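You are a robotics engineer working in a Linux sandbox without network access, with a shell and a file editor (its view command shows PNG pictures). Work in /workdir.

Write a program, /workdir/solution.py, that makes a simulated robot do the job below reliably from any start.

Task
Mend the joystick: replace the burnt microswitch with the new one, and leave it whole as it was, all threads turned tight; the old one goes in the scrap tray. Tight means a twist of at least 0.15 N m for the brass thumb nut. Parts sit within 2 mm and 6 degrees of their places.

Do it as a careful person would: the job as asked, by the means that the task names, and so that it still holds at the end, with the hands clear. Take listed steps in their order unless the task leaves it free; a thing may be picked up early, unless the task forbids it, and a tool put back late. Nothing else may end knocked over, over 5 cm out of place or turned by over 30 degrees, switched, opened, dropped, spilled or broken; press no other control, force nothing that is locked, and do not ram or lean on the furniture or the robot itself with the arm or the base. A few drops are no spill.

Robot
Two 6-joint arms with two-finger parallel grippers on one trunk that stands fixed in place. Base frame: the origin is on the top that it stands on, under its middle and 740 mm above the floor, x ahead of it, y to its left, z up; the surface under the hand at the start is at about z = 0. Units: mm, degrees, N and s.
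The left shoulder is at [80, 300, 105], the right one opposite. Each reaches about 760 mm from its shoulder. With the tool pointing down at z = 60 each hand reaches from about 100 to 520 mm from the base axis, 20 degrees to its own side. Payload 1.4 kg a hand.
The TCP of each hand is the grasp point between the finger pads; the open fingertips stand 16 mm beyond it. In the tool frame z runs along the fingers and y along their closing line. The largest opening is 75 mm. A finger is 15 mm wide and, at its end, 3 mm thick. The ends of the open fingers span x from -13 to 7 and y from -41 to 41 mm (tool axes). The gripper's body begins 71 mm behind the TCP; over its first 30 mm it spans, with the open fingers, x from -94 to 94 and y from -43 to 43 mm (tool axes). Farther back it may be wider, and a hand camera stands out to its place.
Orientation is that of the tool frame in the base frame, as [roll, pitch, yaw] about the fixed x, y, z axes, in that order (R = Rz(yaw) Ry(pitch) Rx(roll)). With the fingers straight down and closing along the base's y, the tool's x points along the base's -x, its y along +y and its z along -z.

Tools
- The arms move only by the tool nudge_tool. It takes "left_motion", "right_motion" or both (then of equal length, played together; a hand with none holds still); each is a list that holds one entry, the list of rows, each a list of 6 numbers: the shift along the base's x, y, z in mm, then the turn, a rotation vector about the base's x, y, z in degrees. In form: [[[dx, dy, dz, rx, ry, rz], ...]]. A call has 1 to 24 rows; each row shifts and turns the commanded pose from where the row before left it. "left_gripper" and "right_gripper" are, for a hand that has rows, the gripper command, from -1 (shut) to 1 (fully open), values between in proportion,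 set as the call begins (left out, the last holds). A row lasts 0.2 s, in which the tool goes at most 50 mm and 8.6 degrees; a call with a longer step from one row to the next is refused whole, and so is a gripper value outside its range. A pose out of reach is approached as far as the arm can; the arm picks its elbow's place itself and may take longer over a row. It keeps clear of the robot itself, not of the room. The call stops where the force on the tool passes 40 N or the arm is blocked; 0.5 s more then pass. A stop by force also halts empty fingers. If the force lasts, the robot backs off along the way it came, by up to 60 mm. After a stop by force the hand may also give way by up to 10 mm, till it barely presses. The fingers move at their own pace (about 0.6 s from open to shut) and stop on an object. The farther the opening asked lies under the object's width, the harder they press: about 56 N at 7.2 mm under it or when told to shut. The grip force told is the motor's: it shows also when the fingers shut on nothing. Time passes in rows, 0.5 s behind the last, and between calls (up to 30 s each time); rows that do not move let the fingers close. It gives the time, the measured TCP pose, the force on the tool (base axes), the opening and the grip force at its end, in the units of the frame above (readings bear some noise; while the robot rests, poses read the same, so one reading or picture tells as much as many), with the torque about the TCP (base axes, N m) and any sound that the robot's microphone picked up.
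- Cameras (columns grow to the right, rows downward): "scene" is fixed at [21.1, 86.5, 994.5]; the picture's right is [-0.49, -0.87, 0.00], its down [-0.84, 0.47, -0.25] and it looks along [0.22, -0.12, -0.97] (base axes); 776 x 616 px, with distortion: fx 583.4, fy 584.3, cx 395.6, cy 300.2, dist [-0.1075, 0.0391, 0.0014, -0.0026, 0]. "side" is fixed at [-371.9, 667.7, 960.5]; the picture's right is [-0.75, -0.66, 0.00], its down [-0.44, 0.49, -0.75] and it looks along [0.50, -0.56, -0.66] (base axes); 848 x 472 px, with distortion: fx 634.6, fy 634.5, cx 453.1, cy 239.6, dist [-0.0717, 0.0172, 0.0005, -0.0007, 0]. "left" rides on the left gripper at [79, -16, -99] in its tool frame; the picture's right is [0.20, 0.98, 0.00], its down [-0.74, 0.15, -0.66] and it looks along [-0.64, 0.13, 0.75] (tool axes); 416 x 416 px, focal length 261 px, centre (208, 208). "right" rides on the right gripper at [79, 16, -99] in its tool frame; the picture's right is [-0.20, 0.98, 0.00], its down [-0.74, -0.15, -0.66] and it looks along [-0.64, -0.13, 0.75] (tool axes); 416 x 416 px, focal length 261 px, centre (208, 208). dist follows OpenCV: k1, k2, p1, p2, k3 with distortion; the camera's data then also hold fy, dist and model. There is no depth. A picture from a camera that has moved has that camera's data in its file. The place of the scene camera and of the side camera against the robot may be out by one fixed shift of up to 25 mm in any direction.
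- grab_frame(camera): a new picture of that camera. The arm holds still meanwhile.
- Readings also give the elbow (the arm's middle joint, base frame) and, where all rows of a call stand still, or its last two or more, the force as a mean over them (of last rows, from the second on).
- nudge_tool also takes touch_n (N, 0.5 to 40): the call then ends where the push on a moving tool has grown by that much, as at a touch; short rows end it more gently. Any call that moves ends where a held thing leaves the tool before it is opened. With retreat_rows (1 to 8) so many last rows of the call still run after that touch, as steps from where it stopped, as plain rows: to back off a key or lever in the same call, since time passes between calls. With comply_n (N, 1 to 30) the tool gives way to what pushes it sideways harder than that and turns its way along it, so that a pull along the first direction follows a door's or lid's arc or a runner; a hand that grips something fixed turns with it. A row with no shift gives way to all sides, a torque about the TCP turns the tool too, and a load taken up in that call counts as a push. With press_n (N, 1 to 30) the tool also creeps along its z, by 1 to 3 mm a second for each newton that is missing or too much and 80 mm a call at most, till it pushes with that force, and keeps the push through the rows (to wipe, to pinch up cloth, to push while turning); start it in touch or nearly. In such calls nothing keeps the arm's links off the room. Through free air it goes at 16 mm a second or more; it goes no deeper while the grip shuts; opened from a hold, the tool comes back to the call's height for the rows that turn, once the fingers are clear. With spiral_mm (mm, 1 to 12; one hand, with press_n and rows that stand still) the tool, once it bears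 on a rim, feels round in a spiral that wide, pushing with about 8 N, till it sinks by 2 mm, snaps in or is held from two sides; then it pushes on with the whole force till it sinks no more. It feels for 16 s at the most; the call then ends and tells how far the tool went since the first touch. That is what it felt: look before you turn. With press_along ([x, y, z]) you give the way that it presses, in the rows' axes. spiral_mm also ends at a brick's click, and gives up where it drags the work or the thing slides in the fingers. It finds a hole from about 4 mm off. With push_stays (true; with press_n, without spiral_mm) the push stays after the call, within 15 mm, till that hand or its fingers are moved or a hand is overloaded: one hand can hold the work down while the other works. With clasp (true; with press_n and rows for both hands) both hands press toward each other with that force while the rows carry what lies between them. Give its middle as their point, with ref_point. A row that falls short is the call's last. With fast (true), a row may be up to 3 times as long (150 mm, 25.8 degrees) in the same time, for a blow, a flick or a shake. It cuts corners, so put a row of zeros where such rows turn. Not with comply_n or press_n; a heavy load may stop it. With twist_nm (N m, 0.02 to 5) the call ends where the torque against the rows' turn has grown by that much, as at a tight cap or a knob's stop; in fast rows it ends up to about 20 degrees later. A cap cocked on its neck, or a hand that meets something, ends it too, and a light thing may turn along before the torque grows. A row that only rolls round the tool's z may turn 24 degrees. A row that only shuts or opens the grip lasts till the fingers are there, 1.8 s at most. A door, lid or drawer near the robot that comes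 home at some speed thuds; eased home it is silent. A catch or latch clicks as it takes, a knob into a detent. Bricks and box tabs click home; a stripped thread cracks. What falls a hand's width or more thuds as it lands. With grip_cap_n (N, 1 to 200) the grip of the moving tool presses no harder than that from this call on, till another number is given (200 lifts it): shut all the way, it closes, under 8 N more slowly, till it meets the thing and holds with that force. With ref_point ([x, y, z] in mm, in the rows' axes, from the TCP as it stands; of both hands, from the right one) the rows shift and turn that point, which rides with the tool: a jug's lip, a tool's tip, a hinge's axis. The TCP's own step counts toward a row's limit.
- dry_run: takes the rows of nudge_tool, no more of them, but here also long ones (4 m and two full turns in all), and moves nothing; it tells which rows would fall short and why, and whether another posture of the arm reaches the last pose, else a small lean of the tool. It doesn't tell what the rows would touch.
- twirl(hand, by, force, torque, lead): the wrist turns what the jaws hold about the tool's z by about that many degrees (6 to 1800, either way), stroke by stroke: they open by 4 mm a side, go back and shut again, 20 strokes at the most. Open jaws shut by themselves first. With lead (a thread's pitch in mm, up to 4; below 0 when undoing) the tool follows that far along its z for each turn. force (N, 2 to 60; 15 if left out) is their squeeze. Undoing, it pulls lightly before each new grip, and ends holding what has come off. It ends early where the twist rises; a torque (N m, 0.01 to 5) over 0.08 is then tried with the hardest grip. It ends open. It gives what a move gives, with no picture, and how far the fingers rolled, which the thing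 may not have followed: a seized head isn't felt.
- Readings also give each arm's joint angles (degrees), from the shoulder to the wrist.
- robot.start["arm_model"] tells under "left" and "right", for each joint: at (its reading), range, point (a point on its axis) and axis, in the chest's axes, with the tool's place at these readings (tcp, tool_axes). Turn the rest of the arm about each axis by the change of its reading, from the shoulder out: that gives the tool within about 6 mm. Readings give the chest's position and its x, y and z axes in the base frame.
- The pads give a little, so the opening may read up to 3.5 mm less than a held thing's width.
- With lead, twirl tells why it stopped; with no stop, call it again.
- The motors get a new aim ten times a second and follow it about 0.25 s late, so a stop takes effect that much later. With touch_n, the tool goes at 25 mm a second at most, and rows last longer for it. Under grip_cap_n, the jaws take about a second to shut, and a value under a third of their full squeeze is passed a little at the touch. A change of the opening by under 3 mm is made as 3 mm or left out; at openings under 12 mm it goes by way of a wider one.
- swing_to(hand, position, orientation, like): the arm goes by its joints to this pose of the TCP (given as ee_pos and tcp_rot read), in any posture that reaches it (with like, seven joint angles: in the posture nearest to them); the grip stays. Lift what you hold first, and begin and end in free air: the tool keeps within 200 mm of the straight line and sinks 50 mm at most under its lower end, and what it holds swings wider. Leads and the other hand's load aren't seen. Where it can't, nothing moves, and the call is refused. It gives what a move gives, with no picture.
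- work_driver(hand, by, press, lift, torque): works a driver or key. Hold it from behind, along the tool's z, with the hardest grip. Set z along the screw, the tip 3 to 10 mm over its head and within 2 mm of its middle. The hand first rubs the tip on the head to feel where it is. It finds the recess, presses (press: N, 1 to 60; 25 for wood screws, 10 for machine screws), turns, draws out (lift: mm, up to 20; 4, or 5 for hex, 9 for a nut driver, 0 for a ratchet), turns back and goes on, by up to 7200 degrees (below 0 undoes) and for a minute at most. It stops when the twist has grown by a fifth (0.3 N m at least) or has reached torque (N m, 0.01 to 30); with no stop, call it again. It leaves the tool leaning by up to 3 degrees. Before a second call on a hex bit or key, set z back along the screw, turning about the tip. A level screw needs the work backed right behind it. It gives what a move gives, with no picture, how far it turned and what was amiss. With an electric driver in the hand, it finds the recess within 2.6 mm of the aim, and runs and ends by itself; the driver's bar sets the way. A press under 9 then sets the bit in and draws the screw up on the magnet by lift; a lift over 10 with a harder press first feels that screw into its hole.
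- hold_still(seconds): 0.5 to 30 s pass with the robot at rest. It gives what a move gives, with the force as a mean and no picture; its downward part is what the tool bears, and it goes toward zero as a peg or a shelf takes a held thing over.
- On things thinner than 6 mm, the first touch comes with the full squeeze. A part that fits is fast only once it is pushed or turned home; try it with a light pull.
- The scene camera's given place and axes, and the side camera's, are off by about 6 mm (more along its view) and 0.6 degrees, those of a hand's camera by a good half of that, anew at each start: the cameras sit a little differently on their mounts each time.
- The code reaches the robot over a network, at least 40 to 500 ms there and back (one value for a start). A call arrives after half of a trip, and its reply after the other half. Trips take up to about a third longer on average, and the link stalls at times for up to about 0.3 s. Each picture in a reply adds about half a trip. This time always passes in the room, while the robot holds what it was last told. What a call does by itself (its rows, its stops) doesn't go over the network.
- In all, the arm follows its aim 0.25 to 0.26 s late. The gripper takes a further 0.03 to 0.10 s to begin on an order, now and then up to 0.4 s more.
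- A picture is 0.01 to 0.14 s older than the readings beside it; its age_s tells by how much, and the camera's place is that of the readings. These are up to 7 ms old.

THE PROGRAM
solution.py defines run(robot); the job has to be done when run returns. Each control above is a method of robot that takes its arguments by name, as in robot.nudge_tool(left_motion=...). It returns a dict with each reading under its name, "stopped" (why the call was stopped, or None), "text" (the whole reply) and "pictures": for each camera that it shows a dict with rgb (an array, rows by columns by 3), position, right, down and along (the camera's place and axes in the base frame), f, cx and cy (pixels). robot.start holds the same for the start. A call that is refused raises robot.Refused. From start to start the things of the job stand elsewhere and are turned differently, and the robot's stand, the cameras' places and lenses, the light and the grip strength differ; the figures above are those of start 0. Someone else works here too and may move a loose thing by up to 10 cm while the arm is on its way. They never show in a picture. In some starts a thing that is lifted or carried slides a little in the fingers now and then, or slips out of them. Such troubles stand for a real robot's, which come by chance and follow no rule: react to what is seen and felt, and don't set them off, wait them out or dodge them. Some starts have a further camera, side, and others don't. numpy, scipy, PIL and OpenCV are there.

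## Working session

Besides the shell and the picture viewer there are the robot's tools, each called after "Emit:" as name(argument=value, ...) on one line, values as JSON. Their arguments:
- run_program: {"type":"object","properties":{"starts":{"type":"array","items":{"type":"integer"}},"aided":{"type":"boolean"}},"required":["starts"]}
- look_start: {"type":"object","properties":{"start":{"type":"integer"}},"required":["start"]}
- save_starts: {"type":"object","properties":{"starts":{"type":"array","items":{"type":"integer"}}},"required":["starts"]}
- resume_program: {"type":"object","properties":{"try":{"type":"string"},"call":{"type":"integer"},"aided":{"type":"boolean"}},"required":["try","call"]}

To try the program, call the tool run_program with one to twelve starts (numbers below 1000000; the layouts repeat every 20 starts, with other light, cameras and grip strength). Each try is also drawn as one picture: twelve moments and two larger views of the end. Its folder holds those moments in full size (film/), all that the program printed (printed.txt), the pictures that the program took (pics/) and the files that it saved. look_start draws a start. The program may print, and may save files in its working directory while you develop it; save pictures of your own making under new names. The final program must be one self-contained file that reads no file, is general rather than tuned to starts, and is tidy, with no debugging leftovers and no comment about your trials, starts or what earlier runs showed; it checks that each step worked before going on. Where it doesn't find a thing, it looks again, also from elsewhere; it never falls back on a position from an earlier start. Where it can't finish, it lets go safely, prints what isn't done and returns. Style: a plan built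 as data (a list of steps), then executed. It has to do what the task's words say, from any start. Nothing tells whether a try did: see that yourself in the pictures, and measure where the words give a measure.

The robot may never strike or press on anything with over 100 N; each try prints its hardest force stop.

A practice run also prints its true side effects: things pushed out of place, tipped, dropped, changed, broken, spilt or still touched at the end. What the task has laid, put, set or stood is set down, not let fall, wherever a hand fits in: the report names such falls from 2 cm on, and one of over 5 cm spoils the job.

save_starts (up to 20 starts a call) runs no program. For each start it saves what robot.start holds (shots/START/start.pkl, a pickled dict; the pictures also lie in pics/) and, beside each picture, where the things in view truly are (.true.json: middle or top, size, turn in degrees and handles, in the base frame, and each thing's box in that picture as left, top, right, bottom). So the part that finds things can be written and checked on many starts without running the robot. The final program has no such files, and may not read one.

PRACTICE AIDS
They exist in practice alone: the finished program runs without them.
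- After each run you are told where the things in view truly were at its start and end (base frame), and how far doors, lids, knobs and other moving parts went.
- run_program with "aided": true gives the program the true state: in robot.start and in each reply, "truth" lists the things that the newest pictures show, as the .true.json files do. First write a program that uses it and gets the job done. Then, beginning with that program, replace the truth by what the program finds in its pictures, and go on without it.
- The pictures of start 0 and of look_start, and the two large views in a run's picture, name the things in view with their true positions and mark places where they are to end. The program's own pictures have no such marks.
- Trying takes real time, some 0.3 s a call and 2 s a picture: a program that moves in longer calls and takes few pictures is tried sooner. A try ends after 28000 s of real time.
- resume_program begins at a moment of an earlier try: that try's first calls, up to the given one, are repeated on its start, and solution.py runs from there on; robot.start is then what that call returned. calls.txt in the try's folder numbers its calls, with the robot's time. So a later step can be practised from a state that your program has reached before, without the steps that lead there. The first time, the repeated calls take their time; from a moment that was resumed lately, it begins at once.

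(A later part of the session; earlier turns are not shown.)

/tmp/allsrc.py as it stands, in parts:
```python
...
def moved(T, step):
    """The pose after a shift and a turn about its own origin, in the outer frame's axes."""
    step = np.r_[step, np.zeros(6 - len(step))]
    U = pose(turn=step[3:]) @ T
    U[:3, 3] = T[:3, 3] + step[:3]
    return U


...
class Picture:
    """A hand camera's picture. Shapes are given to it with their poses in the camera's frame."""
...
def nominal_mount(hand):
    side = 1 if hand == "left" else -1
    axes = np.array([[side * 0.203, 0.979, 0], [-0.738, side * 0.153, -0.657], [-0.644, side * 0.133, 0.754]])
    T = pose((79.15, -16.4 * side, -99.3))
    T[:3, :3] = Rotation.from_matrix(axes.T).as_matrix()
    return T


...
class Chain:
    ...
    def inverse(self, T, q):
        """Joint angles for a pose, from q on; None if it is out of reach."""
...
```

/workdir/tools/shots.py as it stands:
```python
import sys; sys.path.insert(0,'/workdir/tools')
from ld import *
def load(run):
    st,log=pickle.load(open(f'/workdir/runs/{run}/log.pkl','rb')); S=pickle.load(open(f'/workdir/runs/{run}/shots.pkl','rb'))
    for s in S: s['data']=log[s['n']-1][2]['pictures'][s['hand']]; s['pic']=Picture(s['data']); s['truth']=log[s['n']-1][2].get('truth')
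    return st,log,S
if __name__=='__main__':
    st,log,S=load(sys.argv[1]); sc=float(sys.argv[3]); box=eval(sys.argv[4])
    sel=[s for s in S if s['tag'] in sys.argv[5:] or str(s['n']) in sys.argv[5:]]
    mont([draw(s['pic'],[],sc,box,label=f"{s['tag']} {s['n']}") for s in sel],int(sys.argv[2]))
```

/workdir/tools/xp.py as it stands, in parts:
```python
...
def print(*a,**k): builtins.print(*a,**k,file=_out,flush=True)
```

View /workdir/out/m.png

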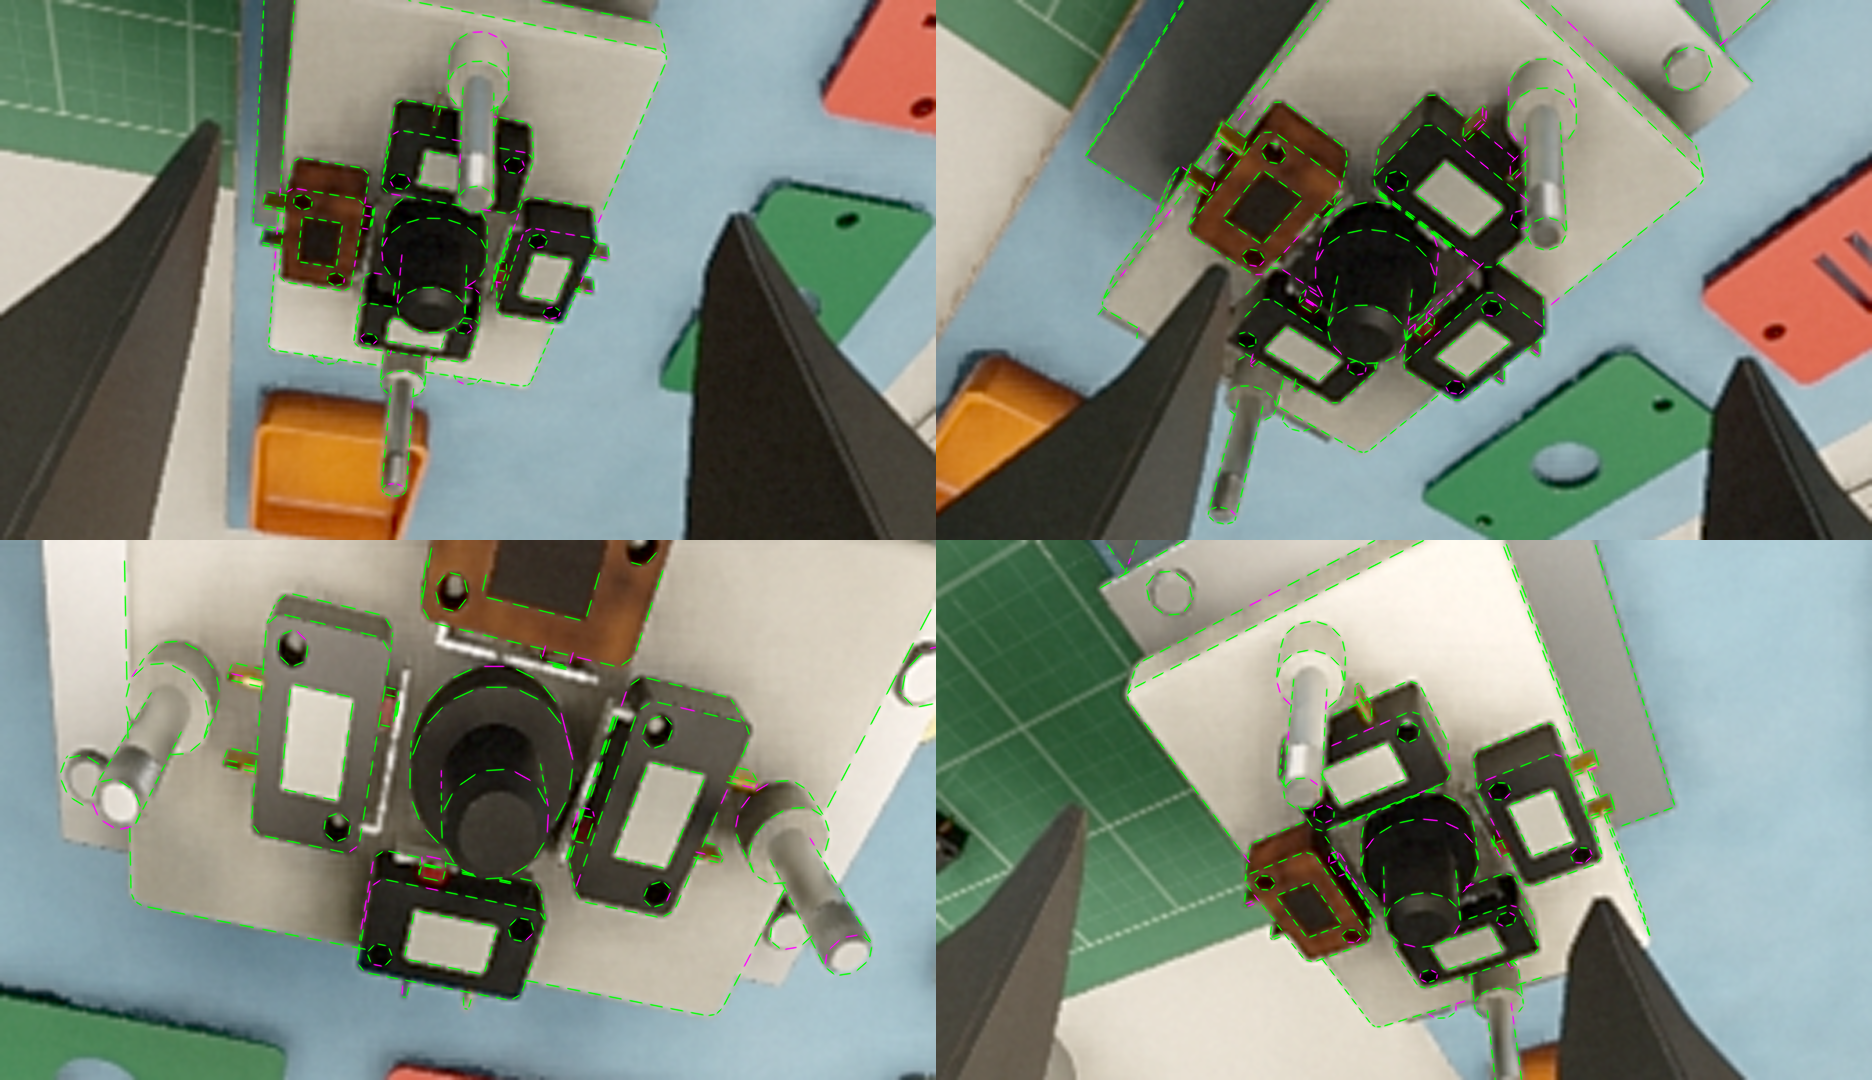

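```bash
cd /workdir
cat > tools/lag.py <<'EOF'
import sys; sys.path.insert(0,'/workdir/tools')
from shots import *
def rp(r,h):
    T=np.eye(4); T[:3,3]=r[h+'_ee_pos']; T[:3,:3]=Rotation.from_euler('xyz',r[h+'_tcp_rot'],degrees=True).as_matrix(); return T
def rows_of(run):
    st,log=pickle.load(open(f'/workdir/runs/{run}/log.pkl','rb')); out=[]
    for h in HANDS:
        ch=Chain(st,h); cmd=rp(st,h); q=ch.inverse(cmd,ch.at); qc=q.copy()
        for i,(n,a,r) in enumerate(log):
            if n!='nudge_tool' or h+'_motion' not in a: continue
            path=[qc]
            for w in a[h+'_motion'][0]: cmd=moved(cmd,w); qc=ch.inverse(cmd,qc); path.append(qc)
            q1=ch.inverse(rp(r,h),np.array(r[h+'_joint angles'])[JOINTS])
            if r['stopped']: cmd=rp(r,h); qc=q1; q=q1; continue
            out.append(dict(i=i+1,h=h,q0=q,q=q1,path=np.array(path),w=r[h+'_grip_width'],F=np.array(r[h+'_contact_force']),fast=a.get('fast'),ch=ch)); q=q1
    return out
if __name__=='__main__':
    R=rows_of(sys.argv[1])
    for r in R[int(sys.argv[2]):int(sys.argv[3])]:
        print(r['i'],len(r['path'])-1,'dq',r['q']-r['q0'],'lag',r['path'][-1]-r['q'],'q2 %.0f'%r['q'][1],'Fz',r['F'][2])
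EOF
python3 tools/lag.py 008_start2 70 135
```

```text
97 1 dq [0.11 0.51 0.01 0.02 0.03 0.01] lag [ 0.02  0.46  0.04 -0.13 -0.48  0.29] q2 5 Fz 0.8
98 5 dq [-0.12 -1.56 -4.04  5.42 -0.25 -0.02] lag [ 0.14 -0.9  -0.37  0.29 -0.23  0.26] q2 4 Fz -0.8
100 22 dq [ 38.89  -1.75 -23.73  17.47  -6.2  -57.83] lag [ 0.26 -0.76  0.46 -0.46 -0.21 -0.21] q2 2 Fz 0.6
102 2 dq [ 0.33 -0.36  2.2  -2.42 -0.08  0.11] lag [ 0.06 -0.63  0.53 -0.39 -0.49  0.27] q2 2 Fz 0.6
103 6 dq [-0.46 -0.31  3.57 -3.38 -0.34  0.06] lag [-0.   -0.43  0.36 -0.19 -0.23  0.28] q2 1 Fz 1.2
105 1 dq [ 0.04 -0.06  0.11 -0.12  0.09  0.05] lag [-0.05 -0.37  0.24 -0.07 -0.32  0.23] q2 1 Fz 0.4
107 4 dq [ 0.03  0.33 -1.44  1.39 -0.18 -0.11] lag [-0.08  0.05 -0.42  0.16 -0.14  0.33] q2 2 Fz -0.6
109 11 dq [-0.16  0.25 -4.98  4.57  0.04  0.16] lag [ 0.    0.17 -0.77  0.48  0.28  0.14] q2 2 Fz -1.1
111 9 dq [-22.92  17.47   5.91 -19.74  -2.85 -23.25] lag [ 0.2   0.36  0.16 -0.09 -0.17  0.4 ] q2 19 Fz 0.2
113 5 dq [ 0.25  0.34  1.66 -2.12  0.41  0.46] lag [ 0.02  0.59  0.2  -0.26  0.16  0.1 ] q2 20 Fz -0.4
114 4 dq [ 0.03  0.42  0.26 -0.7  -0.22 -0.36] lag [-0.01  0.43  0.25 -0.06 -0.17 -0.18] q2 20 Fz 0.5
115 3 dq [-0.19  0.01  0.11 -0.18  0.15  0.11] lag [-0.02  0.51  0.44 -0.31  0.15  0.18] q2 20 Fz 1.6
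116 4 dq [ 0.2   0.06  0.04 -0.16 -0.08  0.11] lag [-0.03  0.63  0.68 -0.57 -0.22 -0.37] q2 20 Fz 4.1
118 1 dq [-0.14 -0.12 -0.12  0.27 -0.02 -0.14] lag [-0.08 -0.45 -0.71  0.58 -0.2  -0.26] q2 20 Fz -1.0
119 1 dq [ 0.04  0.04 -0.01 -0.04  0.01  0.04] lag [-0.12 -0.49 -0.71  0.62 -0.2  -0.31] q2 20 Fz -0.7
120 5 dq [-0.05 -1.25 -3.45  4.95 -0.02 -0.2 ] lag [-0.07 -0.57 -0.65  0.38 -0.18 -0.12] q2 19 Fz -0.6
122 3 dq [  7.98   7.33 -10.38   4.52   5.12   7.76] lag [ 0.28  0.48 -0.43  0.3   0.61  0.32] q2 26 Fz 0.6
124 10 dq [ 15.24 -23.75   8.8   10.6   -1.84  15.48] lag [ 0.25 -0.91  0.46 -0.13 -0.18  0.26] q2 2 Fz 0.3
126 2 dq [-0.07 -0.62  1.84 -1.57 -0.2  -0.12] lag [-0.06 -0.85  0.57 -0.34 -0.51 -0.18] q2 2 Fz 0.0
127 6 dq [-0.07 -0.53  3.84 -3.65 -0.55 -0.02] lag [ 0.01 -0.39  0.04  0.03 -0.06  0.33] q2 1 Fz -0.1
129 1 dq [-0.02  0.18 -0.15  0.23  0.16  0.23] lag [ 0.03  0.48 -0.77  0.44  0.41  0.1 ] q2 2 Fz -1.8
130 1 dq [ 0.13  0.27 -0.18 -0.09  0.31 -0.26] lag [-0.1   0.31 -0.68  0.55  0.15 -0.12] q2 2 Fz 0.1
131 1 dq [-0.08 -0.02 -0.04  0.24 -0.07  0.09] lag [-0.02  0.32 -0.64  0.31  0.22 -0.21] q2 2 Fz -0.1
133 4 dq [-0.13  0.17 -1.11  1.18 -0.13 -0.25] lag [ 0.11  0.16 -0.89  0.62  0.35  0.04] q2 2 Fz -1.3
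135 15 dq [-0.03  0.66 -7.85  7.22  0.13  0.36] lag [ 0.13  0.03 -0.59  0.41  0.33  0.08] q2 3 Fz -0.7
137 19 dq [-45.19  10.38  15.65 -28.46   7.78  44.05] lag [-0.17  0.38  0.32 -0.13  0.2   0.28] q2 13 Fz 1.0
139 5 dq [-0.14  0.74  1.8  -2.47 -0.35  0.26] lag [-0.09  0.4   0.27 -0.08 -0.06  0.11] q2 14 Fz 0.6
140 3 dq [ 0.14  0.16  0.08 -0.13  0.04 -0.25] lag [ 0.07  0.41  0.45 -0.37  0.57 -0.16] q2 14 Fz 1.2
141 4 dq [ 0.03  0.04 -0.   -0.03  0.11  0.03] lag [ 0.04  0.49  0.75 -0.79  0.47  0.26] q2 14 Fz 2.8
142 5 dq [-0.18  0.05 -0.02 -0.03  0.    0.02] lag [ 0.01  0.64  1.05 -1.2   0.44  0.23] q2 14 Fz 4.1
144 1 dq [ 0.16 -0.41  0.39 -0.37  0.05  0.05] lag [ 0.07 -0.26  0.09  0.07  0.42  0.2 ] q2 14 Fz 0.6
145 1 dq [-0.09 -0.    0.03 -0.03  0.    0.01] lag [ 0.16 -0.26  0.06  0.09  0.42  0.19] q2 14 Fz -0.7
146 5 dq [ 0.13 -1.09 -3.46  4.95 -0.05 -0.06] lag [ 0.03 -0.69 -0.8   0.62  0.43  0.25] q2 12 Fz -0.2
148 4 dq [ -0.66  13.43 -18.33   9.19  -0.48  -0.69] lag [-0.21  0.73 -0.97  0.86 -0.01 -0.25] q2 26 Fz -0.1
150 17 dq [ 45.89 -23.92   9.42  12.42  -6.72 -43.32] lag [ 0.13 -0.46 -0.05  0.64 -0.35 -0.49] q2 2 Fz 1.4
152 2 dq [ 0.09 -0.07  1.37 -1.83 -0.63 -0.61] lag [ 0.14 -0.61  0.27 -0.02 -0.28 -0.11] q2 2 Fz 1.1
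153 6 dq [ 0.12 -0.05  3.21 -2.95  0.07  0.09] lag [ 0.05 -0.59  0.39 -0.3   0.21  0.47] q2 2 Fz -0.4
155 1 dq [-0.24 -0.04  0.61 -0.54 -0.03  0.25] lag [-0.07 -0.56 -0.1   0.21  0.32  0.36] q2 2 Fz 0.3
156 1 dq [ 0.08 -0.09 -0.22  0.19  0.14  0.39] lag [-0.15 -0.47 -0.94  0.71  0.18 -0.  ] q2 2 Fz -1.2
157 1 dq [ 0.04  0.02 -0.22  0.23 -0.03 -0.16] lag [-0.2  -0.49 -0.71  0.48  0.2   0.15] q2 2 Fz 0.1
159 4 dq [-0.05  0.03 -1.4   1.37 -0.01 -0.05] lag [-0.15 -0.63 -0.79  0.6   0.21  0.2 ] q2 2 Fz -0.7
161 17 dq [-0.19  0.56 -8.98  8.35 -0.08 -0.08] lag [-0.03  0.31 -0.86  0.75  0.29 -0.18] q2 2 Fz 0.6
163 8 dq [ -6.69  33.75 -18.3  -14.12  -1.29  -7.02] lag [-0.34  0.85 -0.71  0.26 -0.33  0.1 ] q2 36 Fz 0.9
165 5 dq [-0.69  1.    0.75 -1.5  -0.09 -0.22] lag [-0.29  0.63 -0.41 -0.14 -0.24 -0.25] q2 37 Fz 0.1
166 3 dq [ 0.25  0.04 -0.28 -0.2   0.14  0.12] lag [-0.07 -0.36  0.27 -0.51  0.16  0.12] q2 37 Fz -0.1
167 5 dq [ 0.04  0.02  0.1  -0.75  0.03 -0.05] lag [-0.09 -0.38  0.49 -0.17  0.13  0.17] q2 37 Fz 0.1
168 7 dq [-0.03  0.01  0.59 -0.74 -0.01 -0.01] lag [-0.04  0.74  0.22  0.16  0.14  0.17] q2 37 Fz 4.0
170 1 dq [-0.03 -0.11 -0.01  0.25  0.02  0.05] lag [-0.01 -0.33 -0.42  1.35  0.12  0.13] q2 37 Fz 0.0
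171 1 dq [-0.02  0.03 -0.    0.62 -0.06 -0.12] lag [ 0.01 -0.36 -0.42  0.73  0.18  0.25] q2 37 Fz 0.6
172 5 dq [ 0.04 -0.1  -4.72  4.75  0.08  0.06] lag [-0.06 -0.94 -0.59  0.59  0.1   0.16] q2 37 Fz -0.7
174 5 dq [  4.89  13.48 -23.75  12.29   4.02   4.42] lag [ 0.31  1.28 -1.82  1.46  0.7   0.68] q2 50 Fz -0.5
176 9 dq [ -3.93 -55.19  54.55   0.51  -1.38  -3.76] lag [-0.5  -0.38  0.1  -0.29 -0.44 -0.52] q2 -5 Fz -0.6
178 6 dq [ 0.64  3.84 -3.2  -3.74  2.71 30.35] lag [ 0.2   0.62 -0.91  0.11  0.52  0.57] q2 -1 Fz -0.6
180 11 dq [ -4.37  10.53 -11.3    2.66   7.41  55.23] lag [-0.12  0.49 -0.9   0.84  0.69  0.46] q2 10 Fz -1.1
182 23 dq [   8.2   -12.8    13.26    4.6   -12.38 -120.86] lag [ 0.28 -0.25 -0.19  0.57 -0.28 -0.32] q2 -3 Fz 0.5
```

```bash
cd /workdir; cat > /tmp/t.py <<'EOF'
import sys; sys.path.insert(0,'/workdir/tools')
from lag import *
for run,h in (('008_start2','left'),('008_start19','right')):
    st,log=pickle.load(open(f'/workdir/runs/{run}/log.pkl','rb')); M0=inv(rp(st,h))@Picture(st['pictures'][h]).read_pose
    print(gap(M0,nominal_mount(h))); E=[]
    for i,(n,a,r) in enumerate(log):
        if n=='grab_frame':
            T=Picture(r['pictures'][h]).read_pose@inv(nominal_mount(h)); e=gap(T,rp(last,h)); E.append(np.r_[gap(inv(rp(last,h))@T,np.eye(4))])
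            if norm(e[:3])>.6: print(i+1,len(la[h+'_motion'][0]),e,r['pictures'][h]['age_s'],[k for k in r if k not in('pictures','truth')])
        else: last=r; la=a
    print(np.median(E,0),np.std(E,0))
EOF
python3 /tmp/t.py; grep -E "^turned|^pull|range" runs/008_start2/dev.txt runs/008_start19/dev.txt | awk '{print}' | sed -E 's/.*dev.txt://; s/\[ +/[/g' | awk '/range/{print "";next}{gsub(/[][]/,""); printf "%s/%s ", $6, $13}'
```

```text
[ 0.   -0.2  -0.46  0.02 -0.03  0.02]
5 4 [-0.26 -0.4   0.49  0.03 -0.03 -0.09] 0.039 ['stopped', 'text', 'taken']
7 12 [-0.13 -0.95  0.2  -0.02 -0.17 -0.24] 0.028 ['stopped', 'text', 'taken']
38 16 [ 0.16 -0.17  0.72 -0.04 -0.1  -0.09] 0.042 ['stopped', 'text', 'taken']
44 10 [ 0.03 -0.13  0.69 -0.02 -0.04 -0.02] 0.052 ['stopped', 'text', 'taken']
53 5 [ 0.4  -0.25  0.57 -0.    0.01 -0.03] 0.049 ['stopped', 'text', 'taken']
55 23 [-0.56 -0.53  0.24  0.07 -0.08 -0.05] 0.026 ['stopped', 'text', 'taken']
57 12 [-0.4  -0.26  0.39  0.05 -0.13 -0.02] 0.042 ['stopped', 'text', 'taken']
65 14 [-0.06 -0.34  0.94  0.02 -0.11 -0.01] 0.044 ['stopped', 'text', 'taken']
85 16 [ 0.07 -0.16  0.62 -0.05 -0.07 -0.08] 0.044 ['stopped', 'text', 'taken']
90 18 [-0.04 -0.33  0.78 -0.   -0.01 -0.07] 0.045 ['stopped', 'text', 'taken']
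101 22 [-0.48 -0.52  0.23  0.02 -0.12 -0.02] 0.042 ['stopped', 'text', 'taken']
106 1 [-0.35 -0.34  0.49  0.05  0.   -0.07] 0.023 ['stopped', 'text', 'taken']
108 4 [-0.09 -0.42  0.53  0.05 -0.05 -0.02] 0.036 ['stopped', 'text', 'taken']
110 11 [-0.19 -0.2   0.65  0.04 -0.07 -0.09] 0.048 ['stopped', 'text', 'taken']
112 9 [-0.63 -0.64  0.61  0.04 -0.04 -0.04] 0.023 ['stopped', 'text', 'taken']
117 4 [-0.36 -0.13  0.48  0.02 -0.07 -0.09] 0.05 ['stopped', 'text', 'taken']
121 5 [ 0.01 -0.2   0.58  0.11 -0.04 -0.08] 0.027 ['stopped', 'text', 'taken']
132 1 [-0.39 -0.76  0.44  0.06 -0.02 -0.17] 0.035 ['stopped', 'text', 'taken']
138 19 [ 0.28  0.31  0.91 -0.01  0.03  0.05] 0.028 ['stopped', 'text', 'taken']
143 5 [-0.09 -0.56  0.27  0.05 -0.05 -0.1 ] 0.048 ['stopped', 'text', 'taken']
147 5 [ 0.18 -0.18  0.61  0.05 -0.02  0.03] 0.025 ['stopped', 'text', 'taken']
149 4 [-0.11 -0.13  0.75  0.03  0.02 -0.09] 0.051 ['stopped', 'text', 'taken']
154 6 [-0.17 -0.18  0.56  0.02 -0.02 -0.  ] 0.035 ['stopped', 'text', 'taken']
158 1 [-0.21 -0.31  0.64  0.04 -0.07 -0.04] 0.05 ['stopped', 'text', 'taken']
160 4 [-0.05 -0.19  0.63  0.04 -0.07  0.  ] 0.029 ['stopped', 'text', 'taken']
162 17 [ 0.02 -0.48  0.76  0.07 -0.05 -0.04] 0.034 ['stopped', 'text', 'taken']
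175 5 [-0.23 -0.45  0.73  0.06 -0.12 -0.05] 0.044 ['stopped', 'text', 'taken']
177 9 [-0.22 -0.34  0.48  0.04 -0.06 -0.01] 0.039 ['stopped', 'text', 'taken']
179 6 [-0.07 -0.45  0.79  0.07 -0.05 -0.06] 0.045 ['stopped', 'text', 'taken']
181 11 [-0.05 -0.11  0.7  -0.01  0.01 -0.09] 0.031 ['stopped', 'text', 'taken']
[-0.3  -0.16 -0.45 -0.01  0.04  0.06] [0.25 0.24 0.18 0.05 0.05 0.05]
[-0.43 -0.31  0.44 -0.1  -0.01 -0.08]
3 13 [-0.29  0.44 -0.52  0.03 -0.09  0.16] 0.021 ['stopped', 'text', 'taken']
5 19 [ 0.65 -0.2  -0.88  0.07  0.01  0.04] 0.03 ['stopped', 'text', 'taken']
7 12 [ 0.8  -0.07 -0.98  0.09 -0.02  0.02] 0.044 ['stopped', 'text', 'taken']
9 6 [ 0.35 -0.01 -1.52  0.06 -0.08  0.07] 0.027 ['stopped', 'text', 'taken']
11 16 [ 0.19 -0.1  -0.74  0.06 -0.13  0.11] 0.037 ['stopped', 'text', 'taken']
15 14 [ 0.4   0.2  -1.05  0.07 -0.04  0.14] 0.054 ['stopped', 'text', 'taken']
24 14 [ 0.44 -0.39 -0.62  0.08 -0.02  0.09] 0.046 ['stopped', 'text', 'taken']
32 4 [ 0.37 -0.03 -0.63  0.07 -0.15  0.1 ] 0.044 ['stopped', 'text', 'taken']
35 5 [ 0.21  0.34 -0.57 -0.03 -0.04  0.08] 0.04 ['stopped', 'text', 'taken']
40 5 [ 0.75 -0.12 -0.91  0.02 -0.02  0.12] 0.039 ['stopped', 'text', 'taken']
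44 5 [ 1.12  0.24  0.27  0.1  -0.16  0.07] 0.043 ['stopped', 'text', 'taken']
46 13 [-0.15 -0.45 -1.69 -0.17  0.09  0.13] 0.044 ['stopped', 'text', 'taken']
48 11 [ 0.33 -0.22 -0.95  0.05 -0.01  0.07] 0.04 ['stopped', 'text', 'taken']
51 6 [ 0.64  0.01 -0.79  0.06 -0.08  0.07] 0.05 ['stopped', 'text', 'taken']
53 15 [ 0.17  0.06 -0.94  0.07 -0.12  0.1 ] 0.05 ['stopped', 'text', 'taken']
57 13 [ 0.67  0.16 -0.51  0.11  0.05  0.07] 0.041 ['stopped', 'text', 'taken']
66 13 [ 0.81 -0.05 -0.73  0.03 -0.07  0.08] 0.028 ['stopped', 'text', 'taken']
75 13 [ 0.61 -0.07 -0.73  0.12  0.01  0.15] 0.028 ['stopped', 'text', 'taken']
77 15 [ 0.15 -0.13 -0.87  0.07 -0.13  0.07] 0.024 ['stopped', 'text', 'taken']
80 15 [ 0.35 -0.23 -0.75  0.03 -0.15  0.11] 0.033 ['stopped', 'text', 'taken']
83 4 [ 0.22 -0.31 -0.96  0.03 -0.08  0.05] 0.04 ['stopped', 'text', 'taken']
86 10 [ 0.73  0.15 -0.56  0.09 -0.04  0.11] 0.027 ['stopped', 'text', 'taken']
91 5 [ 0.53  0.18 -0.7   0.09 -0.07  0.04] 0.04 ['stopped', 'text', 'taken']
95 5 [ 0.59  0.19 -0.61  0.03 -0.05  0.06] 0.04 ['stopped', 'text', 'taken']
97 22 [ 0.18  0.1  -0.84  0.02 -0.01  0.13] 0.044 ['stopped', 'text', 'taken']
100 6 [ 0.29  0.08 -0.7   0.05 -0.09  0.07] 0.024 ['stopped', 'text', 'taken']
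104 4 [ 0.14 -0.07 -0.61  0.06 -0.04  0.08] 0.029 ['stopped', 'text', 'taken']
106 10 [ 0.54  0.31 -0.58  0.06 -0.11  0.05] 0.024 ['stopped', 'text', 'taken']
117 5 [ 0.32 -0.15 -0.64  0.   -0.02  0.12] 0.042 ['stopped', 'text', 'taken']
119 4 [ 0.05 -0.15 -0.59  0.02 -0.09  0.1 ] 0.03 ['stopped', 'text', 'taken']
121 10 [ 0.24  0.05 -0.83 -0.03 -0.05  0.13] 0.046 ['stopped', 'text', 'taken']
132 4 [ 0.08  0.21 -0.67  0.04 -0.04  0.06] 0.04 ['stopped', 'text', 'taken']
136 10 [ 0.48 -0.01 -0.53 -0.03 -0.04  0.05] 0.052 ['stopped', 'text', 'taken']
141 5 [-0.07  0.23 -0.82  0.06 -0.05  0.08] 0.031 ['stopped', 'text', 'taken']
145 4 [-0.03  0.   -0.68  0.02 -0.06  0.07] 0.047 ['stopped', 'text', 'taken']
149 11 [-6.08 -6.41 -1.51 -1.43  1.53  0.2 ] 0.046 ['stopped', 'text', 'taken']
155 6 [ 0.34  0.1  -0.76 -0.01 -0.09  0.11] 0.053 ['stopped', 'text', 'taken']
165 18 [ 0.1   0.11 -0.71 -0.   -0.11  0.08] 0.04 ['stopped', 'text', 'taken']
[ 0.04 -0.03  0.66  0.03  0.01 -0.09] [0.98 0.97 0.34 0.24 0.21 0.04]

-0.42/-4.9 -1.18/-4.5 -1.04/-4.3 -0.62/-2.8 -0.76/-4.1 -0.99/-3.6 -0.44/-3.7 -0.05/-4.8 0.89/-0.3 1.83/-1.1 2.1/-1.1 3.27/-2. 10.21/-0.5 
0.92/-3.8 -0.16/-4.9 -0.18/-4. -0.08/-4. 0.1/-4.5 -1.14/-4.7 1.23/-3.6 -0.42/-5.2 1.15/-1.7 2.24/-1.1 3.82/-0.9 9.05/-0.3 
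1.54/-3.6 1.29/-3.8 0.65/-4.4 0.95/-3.4 0.37/-3.9 1.28/-3.6 1.33/-3.6 -0.01/-4.7 2.88/-1.7 9.61/-0.7 
0.27/-3.8 0.1/-2.1 -0.19/-3.8 0.81/-3. 0.11/-4.5 0.94/-4.2 0.96/-3.6 0.32/-3.9 -0.31/-2.4 1.13/-1. 1.85/-1.9 3.79/-1.2 11.96/0. 
```

```bash
cd /workdir; cat > /tmp/t.py <<'EOF'
import sys; sys.path.insert(0,'/workdir/tools')
from lag import *
for run,h in (('008_start2','left'),('008_start19','right')):
    st,log=pickle.load(open(f'/workdir/runs/{run}/log.pkl','rb')); prev=None; out=[]
    for i,(n,a,r) in enumerate(log[:90]):
        if 'truth' in r and n!='grab_frame' and a.get('fast'):
            N=[(t['centre'][2],t['foot_top_z'][0],t['yaw'],t['tilt']) for t in r['truth'] if 'nut' in t['name']]
            if prev: 
                d=[x for x in N if x not in prev]
                if d: out.append(f"{i+1}{'T' if r[h+'_grip_width']<30 else 'b'}:"+'/'.join(str(int(v)) for v in d[0]))
            prev=N
    print(' '.join(out))
EOF
python3 /tmp/t.py
```

```text
13T:129/123/25/0 16T:130/123/-91/0 18T:131/124/154/0 20T:131/125/39/0 22T:132/126/-76/0 25T:133/126/169/0 27T:133/127/52/0 29T:135/128/-65/0 30b:134/128/-65/0 31T:137/130/-179/1 32b:134/128/-179/0 34T:138/131/66/0 36b:134/128/66/0 37T:139/132/-48/1 60T:17/10/-100/0 63T:129/123/28/0 66T:130/123/-90/0 68T:131/124/153/0 70T:131/125/34/0 71b:131/125/35/0 72T:132/126/-84/0 75T:133/126/157/0 77T:133/127/37/0 79T:135/129/-81/0 80b:134/128/-81/0 81T:137/131/160/1 82b:134/128/160/0 84T:138/132/41/1
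12b:128/121/-90/0 13T:128/122/-90/0 14b:128/121/-90/0 16T:128/122/-90/0 17b:128/121/-90/0 18T:128/122/-90/0 19b:128/121/-90/0 20T:128/122/-90/0 21b:128/121/-90/0 22T:128/122/-90/0 23b:128/121/-90/0 25T:128/122/-90/0 26b:128/121/-90/0 27T:128/122/-90/0 28b:128/121/-90/0 29T:136/129/-50/1 52T:129/122/139/0 54b:129/122/140/0 55T:129/123/18/0 58T:130/123/-103/0 60T:131/124/136/0 62T:131/125/15/0 64T:132/125/-107/0 67T:133/126/132/0 69T:133/127/10/0 71T:134/127/-111/0 73T:135/128/128/1 74b:134/128/127/0 76T:137/130/5/1 78b:134/128/5/0 79T:139/132/-127/1
```

```bash
cd /workdir && ls && ls dev tools runs && wc -l dev/*.py tools/*.py
```

```text
dev
out
pics
runs
shots
solution.py
start0
tools
dev:
a_geom.py
b_shape.py
c_vision.py
d_parts.py
e_arm.py
f_hand.py
g_bench.py
x_base.py

runs:
002_start0
003_start0
004_start0
005_start1
005_start10
005_start2
005_start7
006_start0
006_start2
007_start0
007_start2
008_start19
008_start2

tools:
__pycache__
ba.py
crop.py
fing.py
fing0.py
geo1.py
geo2.py
geo3.py
kerr.py
kerr2.py
kin0.py
lag.py
ld.py
m1.py
mock.py
mont.py
shots.py
summ.py
x2.py
xp.py
   64 dev/a_geom.py
  128 dev/b_shape.py
  179 dev/c_vision.py
   85 dev/d_parts.py
   47 dev/e_arm.py
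  228 dev/f_hand.py
  133 dev/g_bench.py
   41 dev/x_base.py
   41 tools/ba.py
   14 tools/crop.py
   47 tools/fing.py
   28 tools/fing0.py
   32 tools/geo1.py
   13 tools/geo2.py
   36 tools/geo3.py
   22 tools/kerr.py
   43 tools/kerr2.py
   42 tools/kin0.py
   20 tools/lag.py
   22 tools/ld.py
   14 tools/m1.py
   27 tools/mock.py
   12 tools/mont.py
   10 tools/shots.py
    9 tools/summ.py
   56 tools/x2.py
   46 tools/xp.py
 1439 total
```

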